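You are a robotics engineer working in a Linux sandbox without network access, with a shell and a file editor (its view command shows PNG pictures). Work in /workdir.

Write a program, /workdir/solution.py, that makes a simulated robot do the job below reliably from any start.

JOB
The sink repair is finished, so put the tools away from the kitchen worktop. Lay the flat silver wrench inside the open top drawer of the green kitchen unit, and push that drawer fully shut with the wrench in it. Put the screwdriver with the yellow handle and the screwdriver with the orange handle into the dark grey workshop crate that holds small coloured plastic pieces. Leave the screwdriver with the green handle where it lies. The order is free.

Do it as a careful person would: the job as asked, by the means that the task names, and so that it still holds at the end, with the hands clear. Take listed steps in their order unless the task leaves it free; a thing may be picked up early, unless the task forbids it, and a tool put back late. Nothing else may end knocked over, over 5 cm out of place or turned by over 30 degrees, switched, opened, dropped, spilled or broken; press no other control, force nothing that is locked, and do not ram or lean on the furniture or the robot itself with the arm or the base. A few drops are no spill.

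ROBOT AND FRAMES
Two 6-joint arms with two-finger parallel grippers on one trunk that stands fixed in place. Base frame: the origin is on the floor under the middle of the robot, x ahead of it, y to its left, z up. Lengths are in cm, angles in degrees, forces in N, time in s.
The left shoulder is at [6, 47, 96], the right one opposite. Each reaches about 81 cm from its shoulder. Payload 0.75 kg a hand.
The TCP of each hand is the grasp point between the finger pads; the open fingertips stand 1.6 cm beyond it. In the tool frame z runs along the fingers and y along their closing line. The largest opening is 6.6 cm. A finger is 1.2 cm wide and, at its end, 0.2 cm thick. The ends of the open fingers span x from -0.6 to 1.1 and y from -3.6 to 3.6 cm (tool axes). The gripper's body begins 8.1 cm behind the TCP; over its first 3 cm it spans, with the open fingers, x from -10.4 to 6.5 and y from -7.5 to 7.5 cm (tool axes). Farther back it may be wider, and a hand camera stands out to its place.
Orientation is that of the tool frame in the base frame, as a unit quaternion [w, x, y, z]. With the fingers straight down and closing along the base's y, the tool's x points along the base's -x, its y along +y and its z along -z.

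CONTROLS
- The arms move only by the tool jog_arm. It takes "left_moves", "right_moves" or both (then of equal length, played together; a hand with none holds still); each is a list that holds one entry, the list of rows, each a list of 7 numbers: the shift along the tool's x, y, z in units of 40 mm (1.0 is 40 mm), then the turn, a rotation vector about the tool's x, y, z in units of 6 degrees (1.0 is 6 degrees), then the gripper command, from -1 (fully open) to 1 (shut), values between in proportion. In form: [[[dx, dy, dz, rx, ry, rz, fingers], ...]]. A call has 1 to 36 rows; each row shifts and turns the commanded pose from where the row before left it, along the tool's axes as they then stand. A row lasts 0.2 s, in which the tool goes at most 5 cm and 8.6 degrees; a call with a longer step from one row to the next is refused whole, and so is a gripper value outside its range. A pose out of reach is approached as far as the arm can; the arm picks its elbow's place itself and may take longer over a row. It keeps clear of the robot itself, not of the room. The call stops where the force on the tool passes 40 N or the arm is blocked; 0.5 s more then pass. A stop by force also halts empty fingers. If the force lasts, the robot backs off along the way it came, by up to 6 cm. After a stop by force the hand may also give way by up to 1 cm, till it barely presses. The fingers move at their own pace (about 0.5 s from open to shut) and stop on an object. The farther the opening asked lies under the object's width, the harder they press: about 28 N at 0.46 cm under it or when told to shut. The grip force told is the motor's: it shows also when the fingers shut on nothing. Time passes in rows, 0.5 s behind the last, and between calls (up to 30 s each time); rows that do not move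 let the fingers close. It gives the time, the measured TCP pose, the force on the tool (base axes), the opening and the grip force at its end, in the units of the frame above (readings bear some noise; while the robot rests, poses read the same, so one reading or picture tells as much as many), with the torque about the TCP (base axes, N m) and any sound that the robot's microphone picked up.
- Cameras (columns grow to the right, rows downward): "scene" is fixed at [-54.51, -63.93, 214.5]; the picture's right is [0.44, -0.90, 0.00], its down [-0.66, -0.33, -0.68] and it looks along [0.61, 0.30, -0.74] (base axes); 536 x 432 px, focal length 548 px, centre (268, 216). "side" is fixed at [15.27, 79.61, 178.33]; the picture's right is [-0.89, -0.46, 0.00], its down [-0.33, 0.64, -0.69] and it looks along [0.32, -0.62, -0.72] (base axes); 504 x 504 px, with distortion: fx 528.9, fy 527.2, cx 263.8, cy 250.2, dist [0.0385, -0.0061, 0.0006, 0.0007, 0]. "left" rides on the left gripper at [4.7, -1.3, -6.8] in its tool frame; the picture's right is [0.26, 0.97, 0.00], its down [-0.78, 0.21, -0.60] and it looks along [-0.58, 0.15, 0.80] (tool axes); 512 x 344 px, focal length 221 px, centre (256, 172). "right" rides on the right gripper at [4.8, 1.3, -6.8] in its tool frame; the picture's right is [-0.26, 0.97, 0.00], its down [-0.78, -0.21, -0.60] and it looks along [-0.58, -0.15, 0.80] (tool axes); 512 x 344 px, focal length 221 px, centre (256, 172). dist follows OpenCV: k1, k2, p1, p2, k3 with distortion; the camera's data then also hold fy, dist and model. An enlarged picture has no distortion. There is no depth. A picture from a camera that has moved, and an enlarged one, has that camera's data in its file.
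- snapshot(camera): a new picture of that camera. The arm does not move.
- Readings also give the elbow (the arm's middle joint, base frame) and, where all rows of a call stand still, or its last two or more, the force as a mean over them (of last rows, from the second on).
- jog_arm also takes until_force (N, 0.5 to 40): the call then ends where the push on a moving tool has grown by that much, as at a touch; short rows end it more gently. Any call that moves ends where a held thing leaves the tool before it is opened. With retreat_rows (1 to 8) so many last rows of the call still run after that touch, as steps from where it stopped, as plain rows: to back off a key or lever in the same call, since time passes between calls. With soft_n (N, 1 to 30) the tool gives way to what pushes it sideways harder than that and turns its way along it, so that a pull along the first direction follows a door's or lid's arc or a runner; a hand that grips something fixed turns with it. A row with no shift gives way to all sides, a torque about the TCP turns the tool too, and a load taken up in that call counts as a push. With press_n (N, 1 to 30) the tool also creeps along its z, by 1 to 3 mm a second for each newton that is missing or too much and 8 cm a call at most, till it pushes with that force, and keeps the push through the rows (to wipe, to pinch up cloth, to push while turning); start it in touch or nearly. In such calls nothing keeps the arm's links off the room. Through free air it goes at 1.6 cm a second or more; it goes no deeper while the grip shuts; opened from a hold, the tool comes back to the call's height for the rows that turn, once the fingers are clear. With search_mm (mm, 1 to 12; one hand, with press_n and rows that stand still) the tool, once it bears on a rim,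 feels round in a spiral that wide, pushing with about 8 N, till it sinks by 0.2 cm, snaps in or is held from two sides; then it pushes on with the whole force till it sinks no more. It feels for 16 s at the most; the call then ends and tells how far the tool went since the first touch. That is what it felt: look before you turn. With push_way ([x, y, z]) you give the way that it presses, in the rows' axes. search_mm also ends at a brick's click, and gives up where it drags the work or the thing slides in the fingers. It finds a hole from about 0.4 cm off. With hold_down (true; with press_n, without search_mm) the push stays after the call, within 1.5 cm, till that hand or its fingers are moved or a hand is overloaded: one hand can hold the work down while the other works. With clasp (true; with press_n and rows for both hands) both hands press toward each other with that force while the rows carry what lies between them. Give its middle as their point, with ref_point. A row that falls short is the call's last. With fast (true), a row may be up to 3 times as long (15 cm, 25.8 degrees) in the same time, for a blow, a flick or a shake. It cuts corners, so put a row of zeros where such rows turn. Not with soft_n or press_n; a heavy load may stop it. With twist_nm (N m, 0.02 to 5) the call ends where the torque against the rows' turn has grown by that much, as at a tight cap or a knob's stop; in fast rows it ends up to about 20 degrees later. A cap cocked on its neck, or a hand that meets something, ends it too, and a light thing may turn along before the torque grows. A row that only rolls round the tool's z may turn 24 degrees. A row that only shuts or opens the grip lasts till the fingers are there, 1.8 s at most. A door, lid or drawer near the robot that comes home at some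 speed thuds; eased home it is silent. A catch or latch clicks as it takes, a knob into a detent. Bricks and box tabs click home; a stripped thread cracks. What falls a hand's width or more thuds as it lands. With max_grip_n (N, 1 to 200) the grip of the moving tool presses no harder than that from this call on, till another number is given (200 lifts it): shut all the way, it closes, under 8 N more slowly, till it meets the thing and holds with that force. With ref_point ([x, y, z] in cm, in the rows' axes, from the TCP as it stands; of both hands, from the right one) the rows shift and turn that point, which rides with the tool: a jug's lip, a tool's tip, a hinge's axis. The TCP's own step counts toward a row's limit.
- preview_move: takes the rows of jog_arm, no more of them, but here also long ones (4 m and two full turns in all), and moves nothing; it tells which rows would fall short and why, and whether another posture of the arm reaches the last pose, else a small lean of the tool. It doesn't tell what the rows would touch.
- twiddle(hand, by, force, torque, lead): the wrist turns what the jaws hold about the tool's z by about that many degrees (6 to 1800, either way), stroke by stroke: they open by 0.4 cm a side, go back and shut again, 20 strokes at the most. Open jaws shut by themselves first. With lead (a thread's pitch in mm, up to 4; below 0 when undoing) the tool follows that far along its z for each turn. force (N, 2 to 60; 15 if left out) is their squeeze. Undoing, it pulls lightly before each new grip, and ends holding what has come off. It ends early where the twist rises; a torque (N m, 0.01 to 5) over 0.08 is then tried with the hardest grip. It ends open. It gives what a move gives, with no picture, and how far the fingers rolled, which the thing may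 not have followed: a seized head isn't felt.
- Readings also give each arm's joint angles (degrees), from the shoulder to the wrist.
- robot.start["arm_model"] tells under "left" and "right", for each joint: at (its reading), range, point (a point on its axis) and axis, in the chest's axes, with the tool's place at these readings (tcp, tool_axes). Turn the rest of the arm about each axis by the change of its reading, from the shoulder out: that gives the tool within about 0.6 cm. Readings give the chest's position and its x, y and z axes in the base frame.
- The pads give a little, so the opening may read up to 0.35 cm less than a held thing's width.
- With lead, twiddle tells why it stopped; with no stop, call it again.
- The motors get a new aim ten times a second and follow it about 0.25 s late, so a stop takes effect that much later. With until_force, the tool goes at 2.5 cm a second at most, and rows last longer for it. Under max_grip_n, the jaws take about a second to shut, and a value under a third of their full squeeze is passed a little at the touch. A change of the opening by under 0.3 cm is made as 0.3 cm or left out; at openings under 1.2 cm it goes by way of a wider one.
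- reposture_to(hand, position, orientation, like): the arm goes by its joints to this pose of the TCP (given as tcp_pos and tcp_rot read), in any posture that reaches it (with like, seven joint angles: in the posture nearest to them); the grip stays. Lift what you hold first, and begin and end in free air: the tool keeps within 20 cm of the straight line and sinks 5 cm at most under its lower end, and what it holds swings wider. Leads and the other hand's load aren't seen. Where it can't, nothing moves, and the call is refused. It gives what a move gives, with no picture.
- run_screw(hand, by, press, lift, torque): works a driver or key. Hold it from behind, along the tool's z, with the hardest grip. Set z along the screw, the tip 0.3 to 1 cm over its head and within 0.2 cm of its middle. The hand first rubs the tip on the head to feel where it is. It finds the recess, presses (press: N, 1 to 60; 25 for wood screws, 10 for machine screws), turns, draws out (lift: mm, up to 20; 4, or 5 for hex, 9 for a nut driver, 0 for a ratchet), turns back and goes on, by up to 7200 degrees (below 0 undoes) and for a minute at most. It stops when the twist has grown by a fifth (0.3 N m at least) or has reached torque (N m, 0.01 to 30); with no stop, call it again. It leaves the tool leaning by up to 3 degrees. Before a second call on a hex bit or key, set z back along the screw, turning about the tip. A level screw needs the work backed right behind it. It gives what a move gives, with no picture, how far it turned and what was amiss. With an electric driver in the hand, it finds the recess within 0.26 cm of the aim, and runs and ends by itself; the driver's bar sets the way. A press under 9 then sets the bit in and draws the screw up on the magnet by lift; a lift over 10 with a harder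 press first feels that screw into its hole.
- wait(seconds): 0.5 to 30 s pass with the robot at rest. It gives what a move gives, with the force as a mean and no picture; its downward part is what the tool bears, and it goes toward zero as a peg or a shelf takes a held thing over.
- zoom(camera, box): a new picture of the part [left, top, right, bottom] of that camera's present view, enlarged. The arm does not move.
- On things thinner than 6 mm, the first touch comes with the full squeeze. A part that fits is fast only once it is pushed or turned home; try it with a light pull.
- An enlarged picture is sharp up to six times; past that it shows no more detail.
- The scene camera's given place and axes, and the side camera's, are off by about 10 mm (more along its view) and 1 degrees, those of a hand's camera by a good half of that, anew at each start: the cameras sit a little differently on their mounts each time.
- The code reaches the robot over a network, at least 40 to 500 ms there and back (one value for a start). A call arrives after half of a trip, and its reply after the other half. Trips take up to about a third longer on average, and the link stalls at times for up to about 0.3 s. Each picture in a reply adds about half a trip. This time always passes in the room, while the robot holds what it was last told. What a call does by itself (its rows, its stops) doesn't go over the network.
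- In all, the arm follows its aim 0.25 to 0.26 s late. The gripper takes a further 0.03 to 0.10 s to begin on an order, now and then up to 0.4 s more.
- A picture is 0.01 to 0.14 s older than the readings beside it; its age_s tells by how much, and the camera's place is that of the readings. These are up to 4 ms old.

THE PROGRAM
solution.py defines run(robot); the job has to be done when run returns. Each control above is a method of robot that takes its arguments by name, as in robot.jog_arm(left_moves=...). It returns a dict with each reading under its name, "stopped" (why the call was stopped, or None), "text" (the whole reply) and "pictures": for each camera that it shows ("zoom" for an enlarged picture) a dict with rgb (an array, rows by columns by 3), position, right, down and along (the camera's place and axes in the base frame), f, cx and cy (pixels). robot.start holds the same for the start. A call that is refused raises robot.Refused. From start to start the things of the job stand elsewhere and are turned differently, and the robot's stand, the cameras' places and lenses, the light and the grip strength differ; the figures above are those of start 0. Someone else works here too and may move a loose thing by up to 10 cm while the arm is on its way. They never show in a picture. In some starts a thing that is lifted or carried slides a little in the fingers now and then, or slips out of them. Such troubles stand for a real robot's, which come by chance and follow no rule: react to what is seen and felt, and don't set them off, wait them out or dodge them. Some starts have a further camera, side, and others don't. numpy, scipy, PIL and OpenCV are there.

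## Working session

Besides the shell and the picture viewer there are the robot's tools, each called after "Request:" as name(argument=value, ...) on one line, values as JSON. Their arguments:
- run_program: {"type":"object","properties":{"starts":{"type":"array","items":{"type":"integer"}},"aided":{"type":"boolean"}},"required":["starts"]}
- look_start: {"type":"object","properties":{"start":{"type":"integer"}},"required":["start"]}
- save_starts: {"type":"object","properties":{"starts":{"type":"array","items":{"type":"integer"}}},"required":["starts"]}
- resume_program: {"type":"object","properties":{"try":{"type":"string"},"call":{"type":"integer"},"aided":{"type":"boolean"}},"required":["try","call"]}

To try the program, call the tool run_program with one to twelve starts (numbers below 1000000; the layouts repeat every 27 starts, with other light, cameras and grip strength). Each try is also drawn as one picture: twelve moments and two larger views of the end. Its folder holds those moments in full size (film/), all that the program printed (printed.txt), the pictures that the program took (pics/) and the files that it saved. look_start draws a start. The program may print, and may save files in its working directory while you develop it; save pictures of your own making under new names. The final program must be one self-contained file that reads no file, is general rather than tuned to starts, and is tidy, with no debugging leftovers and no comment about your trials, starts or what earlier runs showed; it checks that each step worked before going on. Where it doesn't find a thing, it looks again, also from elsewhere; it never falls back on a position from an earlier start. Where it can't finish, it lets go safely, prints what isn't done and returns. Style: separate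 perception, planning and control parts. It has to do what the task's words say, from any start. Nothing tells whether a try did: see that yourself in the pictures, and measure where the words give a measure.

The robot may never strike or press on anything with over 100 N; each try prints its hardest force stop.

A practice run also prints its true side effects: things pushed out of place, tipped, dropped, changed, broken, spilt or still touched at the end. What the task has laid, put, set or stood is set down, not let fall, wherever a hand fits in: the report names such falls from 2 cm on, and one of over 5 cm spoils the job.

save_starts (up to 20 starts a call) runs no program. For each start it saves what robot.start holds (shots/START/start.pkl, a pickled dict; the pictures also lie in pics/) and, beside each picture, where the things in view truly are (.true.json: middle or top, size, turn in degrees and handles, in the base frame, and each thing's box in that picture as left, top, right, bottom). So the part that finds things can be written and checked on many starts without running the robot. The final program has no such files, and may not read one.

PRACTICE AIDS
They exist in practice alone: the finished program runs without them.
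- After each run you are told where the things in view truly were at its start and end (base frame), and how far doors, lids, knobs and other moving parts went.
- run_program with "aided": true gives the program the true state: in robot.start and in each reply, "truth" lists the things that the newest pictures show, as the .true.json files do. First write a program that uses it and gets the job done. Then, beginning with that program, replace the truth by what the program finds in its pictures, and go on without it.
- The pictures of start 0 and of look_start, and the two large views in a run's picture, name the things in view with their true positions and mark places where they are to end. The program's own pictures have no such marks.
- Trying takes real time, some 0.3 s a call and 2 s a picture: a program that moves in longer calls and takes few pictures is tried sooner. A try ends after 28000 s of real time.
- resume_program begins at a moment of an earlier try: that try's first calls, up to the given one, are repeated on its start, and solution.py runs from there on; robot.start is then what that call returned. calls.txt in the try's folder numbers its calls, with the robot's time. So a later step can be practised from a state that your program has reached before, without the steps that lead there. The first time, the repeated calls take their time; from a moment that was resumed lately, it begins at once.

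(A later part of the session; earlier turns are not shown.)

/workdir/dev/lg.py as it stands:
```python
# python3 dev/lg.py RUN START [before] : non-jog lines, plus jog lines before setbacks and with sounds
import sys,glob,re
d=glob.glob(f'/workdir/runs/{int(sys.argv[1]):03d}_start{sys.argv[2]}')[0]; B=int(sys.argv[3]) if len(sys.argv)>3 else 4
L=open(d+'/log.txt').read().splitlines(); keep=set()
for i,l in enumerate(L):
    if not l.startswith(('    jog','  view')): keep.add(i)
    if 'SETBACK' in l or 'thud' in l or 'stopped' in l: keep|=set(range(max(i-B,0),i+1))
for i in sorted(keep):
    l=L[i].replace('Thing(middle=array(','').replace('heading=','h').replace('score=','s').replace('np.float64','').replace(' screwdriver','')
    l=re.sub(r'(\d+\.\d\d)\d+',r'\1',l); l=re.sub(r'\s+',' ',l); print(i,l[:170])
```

View /workdir/runs/025_start151/film.png

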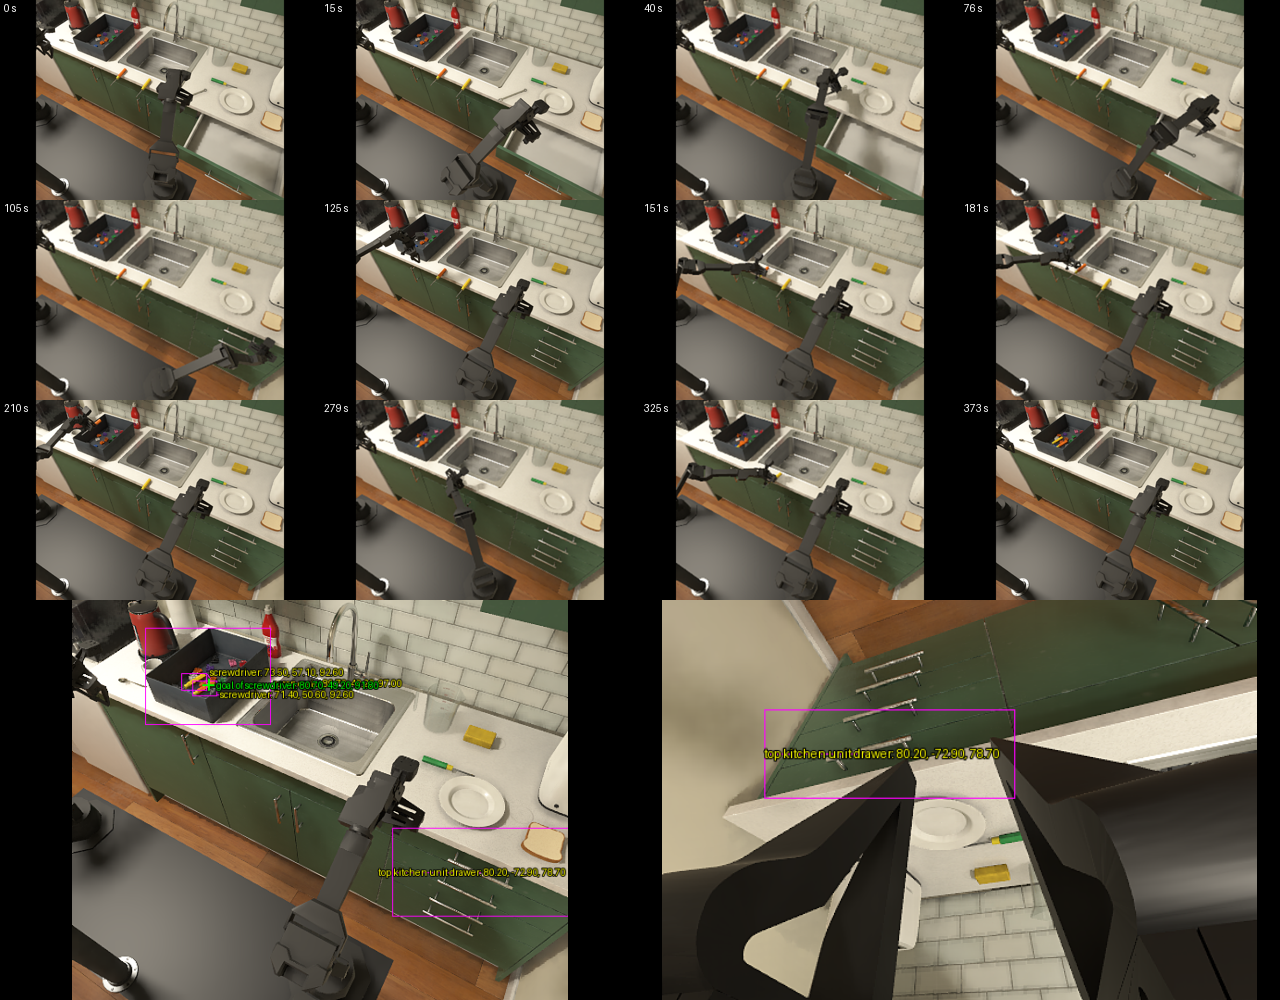

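```bash
cd /workdir && cat dev/src/20_planning.py
```

```text
# ======================================================================================
# Planning
# ======================================================================================

def attitude(heading, pitch, roll=0.0):
    """Tool axes for fingers that lean `pitch` along a heading and are rolled about it.
    The hand camera trails the fingers, and they close across the heading."""
    angles = np.stack(np.broadcast_arrays(heading, roll, np.negative(pitch)), axis=-1)
    return Rotation.from_euler("ZXY", angles, degrees=True).as_matrix() * [-1.0, 1.0, -1.0]


def fingertip_points(opening):
    return box_points([-0.6, 0.6], [-opening / 2 - 0.2, opening / 2 + 0.2], [FINGERTIP])


def finger_points(opening):
    sections = [(-1.0, 1.4, 0.9), (-4.0, 2.2, 1.6), (-6.5, 1.6, 2.0)]
    return np.vstack([fingertip_points(opening)] + [
        box_points([-half, half], [-opening / 2 - thick, opening / 2 + thick], [z])
        for z, half, thick in sections])


GRIPPER_BODY = np.vstack([
    box_points([-2.4, 2.4], np.linspace(-7.5, 7.5, 7), [-8.1, -11.1]),      # finger rail
    box_points([-3.0, 0.0, 3.0], [-3.0, 3.0], np.arange(-13.0, -24, -2.5)),  # motor and wrist
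    box_points([4.2, 6.5], [-2.3, 0.0, 2.3], [-6.5, -8.8]),                 # hand camera
    box_points([-10.4, -8.0, -5.5], [-2.3, 2.3], [-9.5, -12.0, -14.5]),     # bracket opposite
])


def gripper_points(opening):
    return np.vstack([finger_points(opening), GRIPPER_BODY])


class ArmModel:
    """Tells which poses an arm reaches, elbow up and wrist not flipped."""

    def __init__(self, model, chest):
        points = np.array(model["point"]) + chest
        self.shoulder, elbow, wrist = points[1], points[3], points[5]
        self.upper, self.fore = length(elbow - self.shoulder), length(wrist - elbow)
        self.hand = length(np.array(model["tcp"]) + chest - wrist)
        self.limits = np.array(model["range"])
        _, upper_rise, fore_rise = self._links(wrist)
        self.shoulder_zero = model["at"][1] + np.degrees(upper_rise)
        self.elbow_zero = model["at"][3] - np.degrees(upper_rise - fore_rise)
        self.play = np.eye(3)   # turn from the tool axes as read to the true ones

    def _links(self, wrist):
        offset = wrist - self.shoulder
        span = length(offset)
        rise = np.arcsin(offset[..., 2] / span)
        spread = (self.upper ** 2 - self.fore ** 2) / span
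        return (span, rise + np.arccos(np.clip((span + spread) / (2 * self.upper), -1, 1)),
                rise - np.arccos(np.clip((span - spread) / (2 * self.fore), -1, 1)))

    def bearing(self, point):
        return heading_of(point - self.shoulder)

    def reserve(self, pose):
        """How far the arm is from full stretch; negative too where a joint is near its end."""
        axes = pose.rotation @ self.play.T
        closing, fingers = axes[..., 1], axes[..., 2]
        wrist = pose.position - SAG - self.hand * fingers
        span, upper_rise, fore_rise = self._links(wrist)
        outward = heading_vector(self.bearing(wrist))
        forearm = np.cos(fore_rise)[..., None] * outward + np.sin(fore_rise)[..., None] * UP
        level = np.cross(UP, outward)
        hinge = np.cross(forearm, fingers)
        bend = np.degrees(np.arctan2(length(hinge), np.sum(forearm * fingers, axis=-1)))

        def angle(first, second):
            return np.degrees(np.arctan2(length(np.cross(first, second)),
                                         np.sum(first * second, axis=-1)))

        joint_room = np.min([
            self.limits[1, 1] - (self.shoulder_zero - np.degrees(upper_rise)),
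            self.limits[3, 1] - (self.elbow_zero + np.degrees(upper_rise - fore_rise)),
            self.limits[4, 1] - angle(hinge, level),
            self.limits[5, 1] - bend,
            self.limits[6, 1] - angle(hinge, closing),
            bend - 10], axis=0)
        return np.minimum(self.upper + self.fore - span, joint_room - 4)


LEAST_RESERVE = 0.7


def strain(reserve):
    """Cost of working near full stretch, where the arm is least exact and feels least."""
    return np.where(reserve < LEAST_RESERVE, np.inf, (np.maximum(4.2 - reserve, 0) / 1.5) ** 2)


def outside(*gaps):
    """Distance from a box, given how far a point is beyond it along each axis."""
    return np.sqrt(sum(np.maximum(gap, 0) ** 2 for gap in gaps))


@dataclass
class Room:
    """What the hands must stay clear of."""
    edge: float                 # x of the worktop's front edge
    crate: Thing = None
    drawer: Drawer = None       # while it is open

    def depth_in_crate(self, points):
        """How far within the crate's walls points are, seen from above; negative outside."""
        if self.crate is None:
            return np.full(points.shape[:-1], -np.inf)
        beyond = np.abs(self.crate.to_own(points)[..., :2]) - CRATE_SIZE / 2
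        return np.maximum(-beyond.max(-1), 0) - length(np.maximum(beyond, 0))

    def depth_in_drawer(self, points):
        if self.drawer is None:
            return np.full(points.shape[:-1], -np.inf)
        return np.minimum(points[..., 0] - self.drawer.front,
                          DRAWER_WIDTH / 2 - np.abs(points[..., 1] - self.drawer.middle))

    def wall_gaps(self, points):
        """Distances from the walls of the crate and the drawer, and from the worktop."""
        x, z = points[..., 0], points[..., 2]
        return np.array([
            outside(np.abs(self.depth_in_crate(points) - 0.4) - 0.4, z - CRATE_RIM),
            outside(np.abs(self.depth_in_drawer(points) - DRAWER_WALL / 2) - DRAWER_WALL / 2, z - DRAWER_TOP),
            outside(self.edge - x, z - WORKTOP)])

    def wall_gap(self, points, floor):
        """Least distance of each set of points from all that rises above this floor."""
        gaps = self.wall_gaps(points).min(-1)
        return gaps[0] if floor >= WORKTOP else gaps.min(0)

    def gaps(self, points):
        """Distances from each of the obstacles."""
        x, y, z = np.moveaxis(points, -1, 0)
        return np.array([*self.wall_gaps(points),
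                         outside(-self.depth_in_drawer(points), z - DRAWER_FLOOR),
                         outside(self.edge + 36 - x),   # tap, bottle, jug and wall
                         outside(x - STAND_FRONT, np.abs(y) - STAND_SIDE, z - STAND_TOP)])

    def hazard(self, points):
        """How bad it is to lose a load over these places: it may end on the floor, in the sink
        or too near a wall to be taken up again."""
        inset, height = points[..., 0] - self.edge, points[..., 2] - WORKTOP
        in_crate, in_drawer = self.depth_in_crate(points), self.depth_in_drawer(points)
        return np.select(
            [in_crate > 3, (in_drawer > DRAWER_WALL) & (inset < LANE - 2)],
            [1.0, 1 + 4 * ramp(in_drawer, 16, 10)],
            5 * ramp(np.abs(inset - LANE), 0.5, 3.5) + 3 * ramp(in_crate, -9, -5) + 0.25 * np.maximum(height - 5, 0))


def sample_way(*poses):
    """Closely spaced poses along straight ways through the given ones."""
    legs = []
    for start, goal in zip(poses, poses[1:]):
        far, turn = start.distance(goal)
        legs.append(start.towards(goal, np.linspace(0, 1, 2 + int(max(far / 2, turn / 8)))))
    return Pose(np.vstack([leg.position for leg in legs]), np.vstack([leg.rotation for leg in legs]))


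def detours(arm, start, goal):
    """Lists of waypoints that lead over or round what may stand between two poses."""
    def via(along, turned, rise, back):
        place = start.position + along * (goal.position - start.position)
        place[2] = max(start.position[2], goal.position[2]) + rise
        return Pose(place - back * heading_vector(arm.bearing(place)),
                    start.towards(goal, [turned]).rotation[0])

    routes = [[via(*choice)] for choice in zip(*combinations(
        [0, 0.25, 0.5, 0.75, 1], [0, 0.5, 1], [0, 4, 9], [-4, 0, 4, 9]))]
    for rise, back, pitch in zip(*combinations([0, 5, 12], [0, 6, 14], [20, 40])):
        first, last, middle = via(0, 0, rise, back), via(1, 1, rise, back), via(0.5, 0, rise, back)
        neutral = Pose(middle.position, attitude(arm.bearing(middle.position), pitch))
        routes += [[neutral], [first, last], [first, neutral, last]]
    return routes


def lane_routes(room, start, goal):
    """Lists of waypoints that lead low along the worktop's front strip, then up to the goal."""
    low = max(start.position[2] + 1, WORKTOP + 4)
    routes = []
    for inset, along, turned in zip(*combinations([LANE, LANE - 1.5, LANE - 3], np.linspace(0, 1, 6), [0, 0.5, 1])):
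        x, y = room.edge + inset, start.position[1] + along * (goal.position[1] - start.position[1])
        rotations = start.towards(goal, [turned * along, turned]).rotation
        routes.append([Pose(np.array([x, start.position[1], low]), start.rotation),
                       Pose(np.array([x, y, low]), rotations[0]),
                       Pose(np.array([x, y, max(low, goal.position[2])]), rotations[1])])
    return routes


def plan_route(arm, room, start, goal, outline, loaded=False):
    """Waypoints that take the hand (with the given outline) clear of the room to the goal.
    A load is kept low over the worktop as far as can be."""
    def least_gaps(poses):
        return room.gaps(poses.carry(outline)).min((1, 2))

    ends = start.towards(goal, [0, 1])
    wanted_gaps = np.minimum(least_gaps(ends) - 0.1, 3.5)
    wanted_reserve = min(LEAST_RESERVE, arm.reserve(ends).min() - 0.1)

    def effort(way):
        steps = length(np.diff(way.position, axis=0))
        return steps @ (1 + loaded * room.hazard(way.position[1:]))

    routes = [[]] + (lane_routes(room, start, goal) if loaded else []) + detours(arm, start, goal)
    best_cost, best = np.inf, None
    for vias in routes:
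        way = sample_way(start, *vias, goal)
        cost = effort(way) + 2 * len(vias)
        if cost >= best_cost or arm.reserve(way).min() < wanted_reserve:
            continue
        gaps = least_gaps(way)
        cost += 30 * np.maximum(wanted_gaps - gaps, 0).max()
        if cost < best_cost and (gaps >= np.minimum(wanted_gaps, 1.5)).all():
            best_cost, best = cost, vias + [goal]
        if not loaded and best_cost < start.distance(goal)[0] + 2:
            break
    if best is None:
        raise OutOfReach("there is no clear way for the hand")
    return best


def plan_rest(arm, pitch=15, heading=0):
    """A pose high before the arm's shoulder, clear of everything."""
    rotation = attitude(heading, pitch)
    wrist = arm.shoulder + [22.0, 0.0, 40.0]
    return Pose(wrist + arm.hand * rotation[:, 2], rotation)


def plan_look(arm, room, target, distance, swing=0.0):
    """A pose from which the hand camera sees the target from above, between the fingertips."""
    pitch, turn, farther = combinations(np.arange(-20, 51, 2.5), [0, -12, 12, -25, 25], [0, 4, 8])
    rotation = attitude(arm.bearing(target) + swing + turn, pitch)
    camera, sight = np.array([4.7, 0.0, -6.8]), unit(np.array([-0.42, 0.0, 1.0]))
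    poses = Pose(target - rotation @ camera - (rotation @ sight) * (distance + farther)[:, None],
                 rotation)
    outline = poses.carry(gripper_points(FULL_OPENING))
    over_things = (outline[..., 0] < room.edge + LANE) | (outline[..., 2] > WORKTOP + 13)
    clear = (room.gaps(outline).min((0, 2)) > 4) & over_things.all(-1)
    cost = ((pitch + 20) / 25) ** 2 + (turn / 15) ** 2 + farther / 4 + strain(arm.reserve(poses) - 1)
    cost[~clear] = np.inf
    if not np.isfinite(cost.min()):
        raise OutOfReach("no place to look from")
    return poses[np.argmin(cost)]


@dataclass
class Grasp:
    pose: Pose          # fingertips on the ground, astride the thing
    hover: Pose         # just above that
    pitch: float        # lean of the fingers along the thing
    skew: float         # how far the closing fingers have to turn the thing
    axis: np.ndarray    # the held thing's heading, in tool axes
    middle: np.ndarray  # its middle, in tool axes
    cost: float


def choose_grasp(arm, room, thing, section, candidates, cost):
    """The cheapest of the candidates (flip, skew, pitch, roll, offset along the thing) that the
    arm reaches clear of all walls. `section` is the thing's width and thickness."""
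    cost, flip, skew, pitch, roll, offset = np.array([cost, *candidates])[:, np.isfinite(cost)]
    width, thickness = section
    if not len(cost):
        return None
    rotation = attitude(thing.heading + flip + skew, pitch, roll)
    fingers = rotation[..., 2]
    above = -(fingertip_points(width) @ rotation[:, 2].T).min(0) - thickness / 2
    depth = above / -fingers[:, 2]
    held = thing.middle + offset[:, None] * heading_vector(thing.heading)
    poses = Pose(held - depth[:, None] * fingers, rotation)
    hovers = poses.shifted(4.0 * UP - 1.3 * heading_vector(thing.heading + flip + skew))
    cost = cost + strain(np.minimum(arm.reserve(poses), arm.reserve(hovers) + 0.5))
    order = np.argsort(cost)[:np.isfinite(cost).sum()]
    outline = gripper_points(FULL_OPENING)
    for chunk in np.array_split(order, len(order) // 500 + 1):
        gaps = [room.wall_gap(places[chunk].carry(outline), thing.middle[2]) for places in (poses, hovers)]
        for index in chunk[np.minimum(*gaps) > 1.8]:
            lean = np.radians(pitch[index])
            axis = np.array([-np.cos(lean), 0.0, np.sin(lean)]) * np.cos(np.radians(flip[index]))
            return Grasp(poses[index], hovers[index], pitch[index], skew[index], axis,
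                         depth[index] * UP - offset[index] * axis, cost[index])
    return None


def plan_wrench_grasp(arm, room, wrench):
    """The thin wrench needs both fingertips down, so the hand hardly rolls."""
    candidates = flip, skew, pitch, roll, offset = combinations(
        [0, 180], np.arange(-60, 61, 5), np.arange(0, 44, 3), [-6, -3, 0, 3, 6], np.arange(-3, 4))
    turn = wrap(wrench.heading + flip + skew - arm.bearing(wrench.middle))
    tips = wrench.middle[0] + offset * heading_vector(wrench.heading)[0]
    on_ground = (tips > room.edge + 1.5) | (wrench.middle[2] < WORKTOP)
    cost = ((skew / 8) ** 2 + (roll / 3) ** 2 + (pitch / 25) ** 2 + (offset / 1.2) ** 2
            + (turn / 90) ** 2 + np.where((np.abs(turn) < 125) & on_ground, 0, np.inf))
    return choose_grasp(arm, room, wrench, (WRENCH_WIDTH, WRENCH_THICKNESS), candidates, cost)


RAKE_OPENING = 3.5


def plan_rake(arm, room, wrench):
    """For a wrench that lies crosswise at arm's length: poses that set the parted fingertips
    down behind it and draw it nearer, or None."""
    bearing = arm.bearing(wrench.middle)
    away = bearing + wrap(wrench.heading + 90 - bearing, 180)
    pull = min(14.0, wrench.middle[0] - room.edge - LANE)
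    skew, pitch, offset = combinations(np.arange(-20, 21, 5), np.arange(0, 46, 3), np.arange(-3, 4))
    rotation = attitude(away + skew, pitch)
    behind = 1.2 + RAKE_OPENING / 2 * np.abs(np.sin(np.radians(skew)))
    tips = wrench.middle + np.outer(offset, heading_vector(wrench.heading)) + np.outer(behind, heading_vector(away))
    tips[:, 2] = WORKTOP
    starts = Pose(tips - rotation @ [0.6, 0.0, FINGERTIP], rotation)
    hovers = starts.shifted(3.5 * UP - heading_vector(away))
    cost = ((skew / 10) ** 2 + (pitch / 40) ** 2 + (offset / 1.5) ** 2
            + strain(np.minimum(arm.reserve(starts), arm.reserve(hovers) + 0.5)))
    best = np.argmin(cost)
    if pull < 2 or not np.isfinite(cost[best]):
        return None
    return hovers[best], starts[best], starts[best].shifted(-pull * heading_vector(away + skew[best]))


def plan_screwdriver_grasp(arm, room, screwdriver):
    """Fingers over the worktop and near where the screwdriver balances. The farther off the
    crate is from this arm, the more they lean, which gives the hand more reach."""
    far = np.inf if room.crate is None else length((room.crate.middle - arm.shoulder)[:2])
    lean = np.interp(far, [60, 70], [30, 42])
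    candidates = flip, skew, pitch, roll, offset = combinations(
        [0, 180], np.arange(-40, 41, 4), np.arange(0, 43, 3), np.arange(-18, 19, 3),
        BALANCE + np.array([-2, -1, 0, 0.3, 0.6, 1, 1.5, 2.5, 4]))
    turn = wrap(screwdriver.heading + flip + skew - arm.bearing(screwdriver.middle))
    tips = screwdriver.middle[0] + offset * heading_vector(screwdriver.heading)[0] - room.edge
    cost = ((skew / 9) ** 2 + (roll / 8) ** 2 + ((pitch - lean) / 12) ** 2 + (offset - BALANCE) ** 2
            + np.maximum(1.2 - tips, 0) ** 2 + np.where((np.abs(turn) < 125) & (tips > 0.5), 0, np.inf))
    return choose_grasp(arm, room, screwdriver, [2 * HANDLE_RADIUS] * 2, candidates, cost)


def rod_points(grasp, stations, radius):
    """Outline of a held rod in tool axes; stations count from its middle along its heading."""
    across = np.array([0.0, 1.0, 0.0])
    ring = np.array([across, -across, np.cross(grasp.axis, across), np.cross(across, grasp.axis)])
    axis = grasp.middle + np.outer(stations, grasp.axis)
    return (axis[:, None] + radius * ring).reshape(-1, 3)


def held_wrench_points(grasp):
    return rod_points(grasp, np.linspace(-0.5, 0.5, 9) * WRENCH_LENGTH, WRENCH_THICKNESS / 2)


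def held_screwdriver_points(grasp):
    shaft = -HANDLE_LENGTH / 2 - COLLAR_LENGTH - np.linspace(0, SHAFT_LENGTH, 5)
    return np.vstack([rod_points(grasp, np.linspace(-0.5, 0.5, 5) * HANDLE_LENGTH, HANDLE_RADIUS),
                      rod_points(grasp, shaft, 0.3)])


def resting_poses(grasp, middle, rotation, outline, surface):
    """Hand poses with the held thing's middle over `middle` and the lowest point on a surface."""
    position = middle - rotation @ grasp.middle
    position[..., 2] = surface - (rotation[..., 2, :] @ outline.T).min(-1)
    return Pose(position, rotation)


DEEPEST = STRIP - HANDLE_LENGTH / 2 - 0.6   # inset of a handle that lies flat before the sink


def plan_draw_in(arm, room, pose, grasp):
    """Where to slide a screwdriver that lies on the brink, so that it is lifted well inside it."""
    wanted = max(room.edge + DEEPEST - pose.carry(grasp.middle[None])[0, 0], 0)
    ahead, aside = combinations(np.linspace(wanted, 0, 6), np.arange(-8, 9.0))
    poses = pose.shifted(np.stack([ahead, aside, 0 * ahead], axis=-1))
    gap = room.wall_gap(poses.carry(gripper_points(2 * HANDLE_RADIUS)), WORKTOP)
    cost = (2 * (wanted - ahead) + np.abs(aside) / 5 + np.maximum(4 - gap, 0) ** 2
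            + np.minimum(strain(arm.reserve(poses.shifted(2 * AHEAD))), 20))
    return Pose(poses.position[np.argmin(cost)], pose.rotation)


def plan_relay(giver, taker, room, grasp):
    """Where on the front strip the one hand should leave its screwdriver for the other to take."""
    flip = 0 if grasp.axis[0] < 0 else 180
    outline = np.vstack([held_screwdriver_points(grasp), fingertip_points(2 * HANDLE_RADIUS)])
    between = (giver.shoulder[1] + taker.shoulder[1]) / 2
    roll = np.arange(-35, 36, 5.0)
    options = []
    for y, inset, heading in zip(*combinations(between + np.arange(-2, 15, 2.0), DEEPEST - np.array([0, 0.7, 1.4]), [-10, 0, 10])):
        laid = Thing(np.array([room.edge + inset, y, WORKTOP + HANDLE_RADIUS]), heading)
        poses = resting_poses(grasp, laid.middle, attitude(heading + flip, grasp.pitch, roll), outline, WORKTOP)
        cost = strain(giver.reserve(poses.shifted(2.5 * UP))) + (roll / 20) ** 2 + (DEEPEST - inset) ** 2
        cost[room.wall_gap(poses.carry(gripper_points(4.0)), WORKTOP) < 3] = np.inf
        options.append((cost.min(), laid, poses[np.argmin(cost)]))
    best_cost, best = np.inf, None
    for cost, laid, pose in sorted(options, key=lambda option: option[0]):
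        next_grasp = plan_screwdriver_grasp(taker, room, laid) if cost < best_cost else None
        if next_grasp is not None and cost + next_grasp.cost < best_cost:
            best_cost, best = cost + next_grasp.cost, pose
    if best is None:
        raise OutOfReach("there is no place that both hands reach")
    return best


def plan_crate_entry(arm, room, rest, outline):
    """A pose over the rim from which the hand goes straight to `rest` without touching a wall."""
    outward = heading_vector(arm.bearing(rest.position))
    best_cost, best = np.inf, None
    for back, lean in zip(*combinations([0, 3, 6, 9], [0, 6, 12, 18, 24])):
        tilt = Rotation.from_rotvec(np.cross(outward, UP) * lean, degrees=True).as_matrix()
        top = Pose(rest.position - back * outward, tilt @ rest.rotation)
        top = top.shifted((CRATE_RIM + 3.8 - top.carry(outline)[:, 2].min()) * UP)
        way = sample_way(top, rest.shifted(3 * UP), rest)
        gap = room.wall_gap(way.carry(outline), CRATE_FLOOR).min()
        cost = (strain(arm.reserve(way).min()) + (lean / 15) ** 2 + (back / 8) ** 2
                + (np.inf if gap < 0.8 else 2 * max(3 - gap, 0) ** 2))
        if cost < best_cost:
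            best_cost, best = cost, top
    return best_cost, best


def plan_crate_placement(arm, room, grasp, clutter):
    """Poses over the crate and on its floor, with the screwdriver as clear of the pieces
    as can be had."""
    crate, grip = room.crate, 2 * HANDLE_RADIUS
    flip = 0 if grasp.axis[0] < 0 else 180
    half = CRATE_SIZE / 2 - 4
    along, across, turn = combinations(np.arange(-half[0], half[0] + 0.1),
                                       np.arange(-half[1], half[1] + 0.1), np.arange(-100, 101, 10))
    middle = crate.to_world(np.stack([along, across, 0 * along], axis=-1))
    heading = arm.bearing(middle) + turn + flip

    def footprint(stations, sides):
        axis = heading_vector(heading)[:, None, None]
        return crate.to_own(middle[:, None, None] + np.array(stations)[:, None, None] * axis
                            + np.array(sides)[:, None] * np.cross(UP, axis))

    blade = -HANDLE_LENGTH / 2 - COLLAR_LENGTH - SHAFT_LENGTH
    ends = np.abs(footprint([blade, HANDLE_LENGTH / 2], [0.0])[..., :2])
    fits = (ends < CRATE_SIZE / 2 - 2).all((1, 2, 3))
    near = length((middle - arm.shoulder)[:, :2]) < arm.upper + arm.fore + arm.hand - 4
    middle, heading = middle[fits & near], heading[fits & near]
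    if not len(middle):
        raise OutOfReach("the crate is out of reach")
    held_at = -grasp.middle @ grasp.axis
    crowding = (8 * clutter.at(footprint(np.linspace(-6.5, 4.5, 9), [-0.8, 0.8])).mean((1, 2))
                + 4 * clutter.at(footprint([held_at - 0.5, held_at + 1.5], [-1.8, 1.8])).mean((1, 2))
                + 2 * clutter.at(footprint(np.linspace(blade, -7, 5), [0.0])).mean((1, 2)))

    spot, roll, raised = combinations(np.arange(len(middle)), np.arange(-32, 33, 8), [0, 6, 12, 17])
    rotation = attitude(heading[spot] - flip, grasp.pitch - raised, roll)
    low_parts = np.vstack([held_screwdriver_points(grasp), fingertip_points(grip + 1)])
    poses = resting_poses(grasp, middle[spot], rotation, low_parts, CRATE_FLOOR)
    cost = (2 * crowding[spot] + (roll / 25) ** 2 + (raised / 8) ** 2
            + strain(arm.reserve(poses.shifted(2.5 * UP))))
    outline = np.vstack([held_screwdriver_points(grasp), gripper_points(grip + 1)])
    order = np.argsort(cost)[:min(np.isfinite(cost).sum(), 24000)]
    for chunk in np.array_split(order, len(order) // 2000 + 1):
        gap = room.wall_gap(poses[chunk].carry(outline), CRATE_FLOOR)
        headroom = poses[chunk].carry(GRIPPER_BODY)[..., 2].min(-1) - CRATE_FLOOR - PIECE_HEIGHT
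        cost[chunk] += np.where((gap < 0.9) | (headroom < 0.2), np.inf,
                                np.maximum(3.5 - gap, 0) ** 2 + 2 * np.maximum(1.5 - headroom, 0) ** 2)
    best_cost, best = np.inf, None
    for index in order[np.argsort(cost[order])][:150]:
        if cost[index] >= best_cost:
            break
        entry_cost, entry = plan_crate_entry(arm, room, poses[index], outline)
        if cost[index] + entry_cost < best_cost:
            best_cost, best = cost[index] + entry_cost, (entry, poses[index])
    if best is None:
        raise OutOfReach("there is no place in the crate that the hand reaches")
    LOG('crate placement', best_cost, best[0].position, best[1].position, arm.reserve(best[0]), arm.reserve(best[1]))  #DEV
    return best


def plan_drawer_placement(arm, room, grasp):
    """Poses over the drawer and on its floor, with the wrench well inside it."""
    drawer = room.drawer
    heading, ahead, aside = combinations(np.arange(-130, 131, 10), np.arange(-4, 5, 2.0), np.arange(-16, 17, 4.0))
    middle = np.stack([(drawer.front + DRAWER_WALL + room.edge) / 2 + ahead, drawer.middle + aside, 0 * aside], axis=-1)
    low_parts = np.vstack([held_wrench_points(grasp), fingertip_points(WRENCH_WIDTH)])
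    rests = resting_poses(grasp, middle, attitude(heading, grasp.pitch), low_parts, DRAWER_FLOOR)
    tops = rests.shifted((WORKTOP + 4 - DRAWER_FLOOR) * UP)
    outline = np.vstack([low_parts, gripper_points(WRENCH_WIDTH + 1)])
    gap = np.min([room.wall_gap(rests.shifted(rise * UP).carry(outline), DRAWER_FLOOR)
                  for rise in (0, 4, 8, 12)], axis=0)
    cost = (strain(np.minimum(arm.reserve(rests), arm.reserve(tops)) - 1)
            + np.where(gap < 2.5, np.inf, np.maximum(5.5 - gap, 0) ** 2)
            + length(middle - grasp.pose.position * [1, 1, 0]) / 15
            + ((heading - heading_of(grasp.pose.rotation @ -AHEAD)) / 100) ** 2
            + (wrap(heading - arm.bearing(middle)) / 90) ** 2)
    best = np.argmin(cost)
    if not np.isfinite(cost[best]):
        raise OutOfReach("the drawer is out of reach")
    LOG('drawer placement', cost[best], heading[best], middle[best], gap[best])  #DEV
    return tops[best], rests[best]


def plan_drawer_push(arm, room):
    """Poses above and before the drawer's front, and where the push should end. The shut
    fingertips bear beside the pull and end lying flat enough to pass under the worktop."""
    drawer = room.drawer

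    def pushing(x, y, heading, pitch):
        rotation = attitude(heading, pitch)
        return Pose(np.array([x, y, PULL_HEIGHT - 1]) - rotation @ (FINGERTIP * UP), rotation)

    best_cost, best = np.inf, None
    for side, heading, pitch in zip(*combinations([-1, 1], [15, 0, -15], [40, 52, 65])):
        y = drawer.middle + side * (PULL_LENGTH / 2 + 5)
        before = pushing(drawer.front - 4.0, y, heading, pitch)
        above = before.shifted((DRAWER_TOP + 8 - PULL_HEIGHT) * UP)
        home = pushing(room.edge + RECESS, y, heading, 65)
        reserve = arm.reserve(sample_way(above, before, home.shifted(AHEAD))).min()
        stand_gap = Room(np.inf).gaps(sample_way(above, before).carry(gripper_points(0.0))).min()
        cost = (strain(reserve - 2) + abs(heading) / 15 + (65 - pitch) / 20
                + (np.inf if stand_gap < 4 else max(8 - stand_gap, 0)))
        if cost < best_cost:
            best_cost, best = cost, (above, before, home)
    if best is None:
        raise OutOfReach("the drawer's front is out of reach")
    return best
```

```bash
cd /workdir && cat dev/src/30_control.py
```

```text
# ======================================================================================
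# Control
# ======================================================================================

class Link:
    """The robot, with its latest readings and the sounds that it has heard."""

    def __init__(self, robot):
        self.robot = robot
        self.readings = robot.start
        self.clicks = 0

    def jog(self, side, rows, **options):
        try:
            self.readings = self.robot.jog_arm(**{f"{side}_moves": [rows]}, **options)
        except self.robot.Refused as refusal:
            raise Setback(f"a move was refused ({refusal})") from refusal
        self.clicks += any("click" in str(value) for name, value in self.readings.items()
                           if name != "text")
        LOG.jog(side, rows, options, self.readings, self.hands[side].arm.reserve(self.hands[side].pose))  #DEV
        return self.readings["stopped"]

    def picture(self, camera):
        return LOG.pic(self.robot.snapshot(camera=camera), self.readings)["pictures"][camera]  #DEV
        return self.robot.snapshot(camera=camera)["pictures"][camera]


class Hand:
    """Moves one hand to true poses, making up for the play and friction of its joints."""

    SHIFT_UNIT, TURN_UNIT, MOST_ROWS, FULL_SQUEEZE = 4.0, 6.0, 36, 200

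    def __init__(self, link, side):
        self.link, self.side = link, side
        start = link.readings
        self.arm = ArmModel(start["arm_model"][side], np.array(start["chest position"]))
        self.fingers = -1.0
        self.held_width = None
        link.hands = getattr(link, 'hands', {}) | {side: self}  #DEV

    @property
    def read_pose(self):
        w, x, y, z = self.link.readings[f"{self.side}_tcp_rot"]
        return Pose(np.array(self.link.readings[f"{self.side}_tcp_pos"]),
                    Rotation.from_quat([x, y, z, w]).as_matrix())

    @property
    def pose(self):
        read = self.read_pose
        return Pose(read.position + SAG, read.rotation @ self.arm.play)

    @property
    def opening(self):
        return self.link.readings[f"{self.side}_width"]

    @property
    def is_open(self):
        return self.opening > FULL_OPENING - 0.1

    def _jog(self, steps, **options):
        rows = [[*map(float, step), self.fingers] for step in steps]
        stopped = self.link.jog(self.side, rows, **options)
        if self.held_width is not None and (self.opening < 0.4 * self.held_width
                                            or "left the tool" in (stopped or "")):
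            self.held_width = None
            raise Dropped(self)
        return stopped

    def _pushing(self, way, force):
        return {"press_n": force, "push_way": [float(part) for part in self.pose.rotation.T @ way]}

    def follow(self, route, pace, **options):
        """Go through the poses without a halt, at `pace` cm a row; tells whether nothing stopped it."""
        poses = [self.read_pose] + [Pose(pose.position - SAG, pose.rotation @ self.arm.play.T) for pose in route]
        steps = []
        for start, goal in zip(poses, poses[1:]):
            far, turn = start.distance(goal)
            way = start.towards(goal, np.linspace(0, 1, 2 + int(max(far / pace, turn / min(7.0, 3 * pace)))))
            before = np.swapaxes(way.rotation[:-1], 1, 2)
            shifts = (before @ np.diff(way.position, axis=0)[..., None])[..., 0]
            turns = Rotation.from_matrix(before @ way.rotation[1:]).as_rotvec(degrees=True)
            steps += list(np.hstack([shifts / self.SHIFT_UNIT, turns / self.TURN_UNIT]))
        return not any(self._jog(steps[first:first + self.MOST_ROWS], **options)
                       for first in range(0, len(steps), self.MOST_ROWS))

    def move(self, goal, pace=3.0, within=1.0):
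        """Go straight to the goal, and close in till it is near enough. Near full stretch the
        joints' friction alone can read as a stop, so there the hand creeps on more often."""
        moves = stops = 0
        while moves < 5:
            far, turn = self.pose.distance(goal)
            if far < within and turn < 3.0:
                return
            if stops > (14 if self.arm.reserve(self.pose) < 3.5 else 1):
                raise Setback("the hand met something on its way")
            if self.follow([goal], pace if far > 3 else min(pace, 0.8)):
                moves += 1
            else:
                stops += 1
                pace = min(pace, 1.5)
        far, turn = self.pose.distance(goal)
        if far > within + 1.5 or turn > 8.0:
            raise Setback("the hand did not get to its place")

    def rise(self, height):
        """Straight up by that much, giving up reach where the arm would be stretched."""
        goal = self.pose.shifted(height * UP)
        inward = -heading_vector(self.arm.bearing(goal.position))
        wanted = min(self.arm.reserve(self.pose) - 0.3, 2.5)
        for _ in range(12):
            if self.arm.reserve(goal) < wanted:
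                goal = goal.shifted(0.3 * inward)
        self.move(goal, pace=1.0, within=0.8)

    def set_opening(self, opening):
        self.fingers = float(np.clip(1 - 2 * opening / FULL_OPENING, -1, 1))
        self._jog(np.zeros((1, 6)), max_grip_n=self.FULL_SQUEEZE)

    def press(self, way, force, most, rows=3):
        """Creep along `way` till the hand bears on something; tells whether it does
        within `most` cm."""
        start = self.pose.position
        still = 0
        for _ in range(int(5 + 3 * most)):
            before = self.pose
            if self._jog(np.zeros((rows, 6)), **self._pushing(way, force)):
                return True
            still = still + 1 if (self.pose.position - before.position) @ way < 0.06 else 0
            if still == 2:
                return True
            if (self.pose.position - start) @ way > most:
                break
        return False

    def drag(self, goal):
        """Draw the fingertips along the ground to the goal."""
        for _ in range(6):
            rest = (goal.position - self.pose.position) * [1, 1, 0]
            if length(rest) > 1.5:
                self.follow([self.pose.shifted(rest)], 0.5, **self._pushing(-UP, 3))

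    def grip(self, narrowest, widest):
        """Shut the fingers; tells whether they hold something of the right width."""
        self.set_opening(0.0)
        self._jog(np.zeros((2, 6)))
        if narrowest < self.opening < widest:
            self.held_width = self.opening
        return self.held_width is not None

    def ease(self, squeeze):
        """Go on holding with no more than this force."""
        self._jog(np.zeros((2, 6)), max_grip_n=squeeze)

    def release(self, gap):
        """Open the fingers by `gap`."""
        self.held_width = None
        self.set_opening(self.opening + gap)
        self._jog(np.zeros((2, 6)))
```

```bash
cd /workdir && ls runs/025_start151 runs/025_start151/pics | head -20; cat dev/exp.py; for d in runs/024_* runs/025_*; do echo -n "$d: "; grep -E "^search (wrench|orange|yellow)" $d/log.txt | python3 -c "
import sys,re
out=[]
for l in sys.stdin:
    n=re.findall(r'-?\d+\.\d*',l)
    if 'Thing' in l:
        v=list(map(float,n)); out.append('%s %.1f,%.1f'%(l.split()[1][0],v[3]-v[0],v[4]-v[1]))
    else: out.append(l.split()[1][0]+' none')
print(' | '.join(out))"; done
```

```text
runs/025_start151:
calls.txt
film
film.png
log.txt
pics
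pics.pkl
printed.txt
solution.py

runs/025_start151/pics:
000_left.json
000_left.png
000_right.json
000_right.png
000_scene.json
000_scene.png
000_side.json
000_side.png
001_scene.json
# python3 dev/exp.py FILE : solution.py = dev build + the run() in FILE (for resumed experiments)
import sys
lib=open('/workdir/dev/lib.py').read()
open('/workdir/solution.py','w').write(lib[:lib.index('def run(robot):')]+open(sys.argv[1]).read())
runs/024_start101: w 0.5,0.1 | o 0.8,0.0 | y 0.2,0.1 | y -0.3,-0.5 | y 0.4,0.3
runs/024_start112: w -0.0,0.6 | o -0.6,-1.2 | y none | y none | y none | y none | y none | y -8.1,-16.5 | y 0.1,1.1 | y -0.2,-0.2
runs/024_start123: w 1.6,-1.5 | o -7.3,1.4 | y 2.2,-1.6 | y -0.6,0.2 | y 0.6,0.6
runs/024_start134: w -0.7,0.6 | o -0.5,-0.1 | y -0.3,0.1 | y -0.4,0.4 | y 0.7,-0.3
runs/024_start145: w 1.6,0.6 | o 0.7,1.2 | y 0.7,1.1 | y 0.6,0.5 | y -0.5,0.0 | y 1.3,-0.9
runs/024_start56: w 0.5,1.8 | o -0.4,1.0 | y 0.5,0.0 | y -0.4,-0.5 | y 0.3,0.3
runs/024_start70: w -0.1,-0.1 | w none | w none | w none | w none | w 17.6,-7.8 | w none | w 15.1,-8.1 | w none | w none | w none | w none | w none | w none | w 9.8,-4.9 | w none | w 15.2,-6.9 | w none | w 14.9,-7.1 | o -0.0,-0.0 | y -0.3,0.3 | y 0.5,-0.6 | y -0.2,1.8
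runs/024_start74: w 1.9,0.6 | o 0.7,0.9 | y 0.1,0.1 | y -0.3,-0.4 | y 0.0,0.6
runs/025_start151: w 1.5,-0.8 | o 0.2,0.3 | o 0.1,-0.2 | y -0.7,0.5 | y -0.0,-0.8 | y 0.3,2.0
runs/025_start156: w 0.5,1.2 | w -0.4,1.2 | o 0.4,1.1 | y -0.0,0.3 | y -0.4,-0.7 | y 1.6,0.3
runs/025_start167: w 0.8,0.5 | o -0.4,0.8 | y -0.0,0.2 | y -0.2,-0.5 | y 0.9,0.4
runs/025_start178: w 0.7,-0.2 | o 0.6,-0.2 | y 0.6,0.4 | y 0.3,-0.5 | y -0.2,1.3
```

```bash
cd /workdir && python3 dev/lg.py 24 112 | grep -n -A22 "put the yellow" | cut -c1-190; cat dev/pv.py; grep -n "view" runs/024_start112/log.txt | sed -n 14,30p | cut -c1-120
```

```text
30:140 ===== put the yellow into the crate
31-144 search yellow [58.3 14.1 91. ] None 0.20
32-147 search yellow [58.3 -4.7 91. ] None 0.20
33-150 search yellow [58.3 32.89 91. ] None 0.20
34-153 search yellow [58.3 51.69 91. ] None 0.20
35-156 search yellow [58.3 14.1 91. ] None 0.20
36-159 search yellow [58.3 -4.7 91. ] [ 50.19, -21.18, 92.08]), h(-177.92), s(0.65)) 0.65
37-165 search yellow [ 51.97 -21.69 92.08] [ 52.03, -20.57, 92.08]), h(1.38), s(0.71)) 0.71
38-166 grasp yellow [ 52.03, -20.57, 92.08]), h(1.38), s(0.71)) pitch 42.00 skew 0.00 cost 0.58 [ 51.07 -20.59 92.59]
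39-170 hover saw [ 52.74, -20.62, 92.08]), h(0.16), s(0.93)) [ 0.71 -0.07 0. ] 0.93
40-171 relay [53.74 -0.14 92.87] 0.00 roll 15.00
41-181 touch [ 0.07 0. -0.23]
42-184 grip 2.13
43-191 laid [ 0.2 0.41 -0.26]
44-200 search yellow [54.85 0.65 92.08] [54.63, 0.41, 92.08]), h(0.61), s(0.85)) 0.44
45-201 twin [54.31, 0.29, 92.08]), h(1.18), s(0.79)) 0.79
46-202 scene error [0.26 1.05 0. ] [[73.27, 31.09, 91. ]), h(8.96), s(0.86)), [73.51, 31.14, 91. ]), h(7.55), s(1.02))]
47-206 hand crate [73.35, 30.21, 91. ]), h(4.60), s(0.81))
48-207 grasp yellow [54.63, 0.41, 92.08]), h(0.61), s(0.85)) pitch 42.00 skew -4.00 cost 0.41 [53.01 0.46 92.66]
49-212 hover saw [55.14, 0.77, 92.08]), h(0.33), s(0.86)) [0.51 0.35 0. ] 0.86
50-213 crate placement 18.43 [ 68.43 35.18 108.76] [68.43 35.18 93.79] 3.73 5.42
51-221 touch [ 0.15 -0.23 0.15]
52-224 grip 2.13
# python3 dev/pv.py RUN idx... : montage of logged pictures with truth drawn through the estimated view
import sys,glob,pickle,numpy as np,cv2
sys.path.insert(0,'/workdir/dev'); import lib as S
def load(run):
    run,_,st=str(run).partition('/'); d=glob.glob(f'/workdir/runs/{int(run):03d}_start{st or "*"}')[0]
    return pickle.load(open(d+'/pics.pkl','rb'))
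def things(t): return t['things'] if isinstance(t,dict) else (t or [])
def view(P,V,i):
    tag,pics,truth,rd=P[i]; cam=list(pics)[0]; v=S.View.of(pics[cam])
    if i in V:
        pos,ax,h=V[i]; v=S.replace(v,position=pos,axes=ax,hidden=np.unpackbits(h)[:v.hidden.size].reshape(v.hidden.shape).astype(bool))
    return v
def draw(v,truth,im=None):
    im=v.rgb.copy() if im is None else im
    def line(a,b,c):
        p=np.linspace(a,b,20); p=p[(p-v.position)@v.axes[:,2]>1]
        if len(p)>1: cv2.polylines(im,[np.int32(np.clip(v.pixels(p),-9999,9999))],False,c,1)
    for t in things(truth):
        if 'centre' not in t: continue
        c=np.array(t['centre'])
        if t['name']=='screwdriver': a=S.heading_vector(0. if abs(t['yaw']-82)<1 else t['yaw']-90.); line(c,c+9*a,(0,0,255)); line(c-9*a,c,(0,255,255))
        if 'wrench' in t['name']: a=S.heading_vector(t['yaw']-90.); line(c-10.5*a,c+10.5*a,(255,0,255))
        if 'crate' in t['name']:
            T=S.Thing(c,t['yaw']); q=T.to_world(np.array([[20,15,6],[-20,15,6],[-20,-15,6],[20,-15,6.]]))
            for k in range(4): line(q[k],q[k-1],(0,255,0))
    return im
def montage(ims,C,out='/workdir/dev/g.png'):
    h=max(i.shape[0] for i in ims); w=max(i.shape[1] for i in ims); R=(len(ims)+C-1)//C
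    M=np.zeros((R*h,C*w,3),np.uint8)
    for i,im in enumerate(ims): M[i//C*h:i//C*h+im.shape[0],i%C*w:i%C*w+im.shape[1]]=im
    cv2.imwrite(out,M[...,::-1])
if __name__=='__main__':
    ims=[]
    for a in sys.argv[1:]:
        run,idx=a.split(':'); P,V=load(run)
        for i in map(int,idx.split(',')):
            v=view(P,V,i); im=draw(v,P[i][2]); e=v.hidden^cv2.erode(np.uint8(v.hidden),np.ones((3,3))).astype(bool); im[e]=(255,0,0)
            cv2.putText(im,f'{run}:{i} {P[i][0]}',(3,14),0,0.45,(0,255,255),1); ims.append(im)
    montage(ims,min(3,len(ims)))
147:  view 22 locate yellow screwdriver left play [-1.05  3.06 -2.1 ] mount [ 3.31 -1.49 -6.21]
150:  view 23 locate yellow screwdriver left play [-1.58  3.43 -3.02] mount [ 3.3  -1.48 -6.23]
153:  view 24 locate yellow screwdriver left play [-1.52  3.22 -3.22] mount [ 3.3  -1.48 -6.22]
156:  view 25 locate yellow screwdriver left play [-2.86  0.94 -2.43] mount [ 3.31 -1.49 -6.22]
159:  view 26 locate yellow screwdriver left play [-2.67  1.27 -1.81] mount [ 3.31 -1.47 -6.22]
162:  view 27 locate yellow screwdriver left play [-0.66  3.18 -1.96] mount [ 3.33 -1.44 -6.23]
165:  view 28 locate yellow screwdriver right play [-1.76 -1.31 -3.83] mount [ 3.8   1.92 -6.34]
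170:  view 29 hover yellow screwdriver right play [-1.05 -0.74 -1.57] mount [ 3.79  1.91 -6.34]
200:  view 31 locate yellow screwdriver left play [-1.33  3.04 -2.54] mount [ 3.29 -1.48 -6.22]
206:  view 33 crate left play [ 0.15  3.67 -0.02] mount [ 3.3  -1.49 -6.22]
212:  view 34 hover yellow screwdriver left play [-2.08  0.33 -1.11] mount [ 3.31 -1.47 -6.23]
248:  view 37 check yellow screwdriver left play [-2.2   1.83 -3.82] mount [ 3.27 -1.45 -6.25]
```

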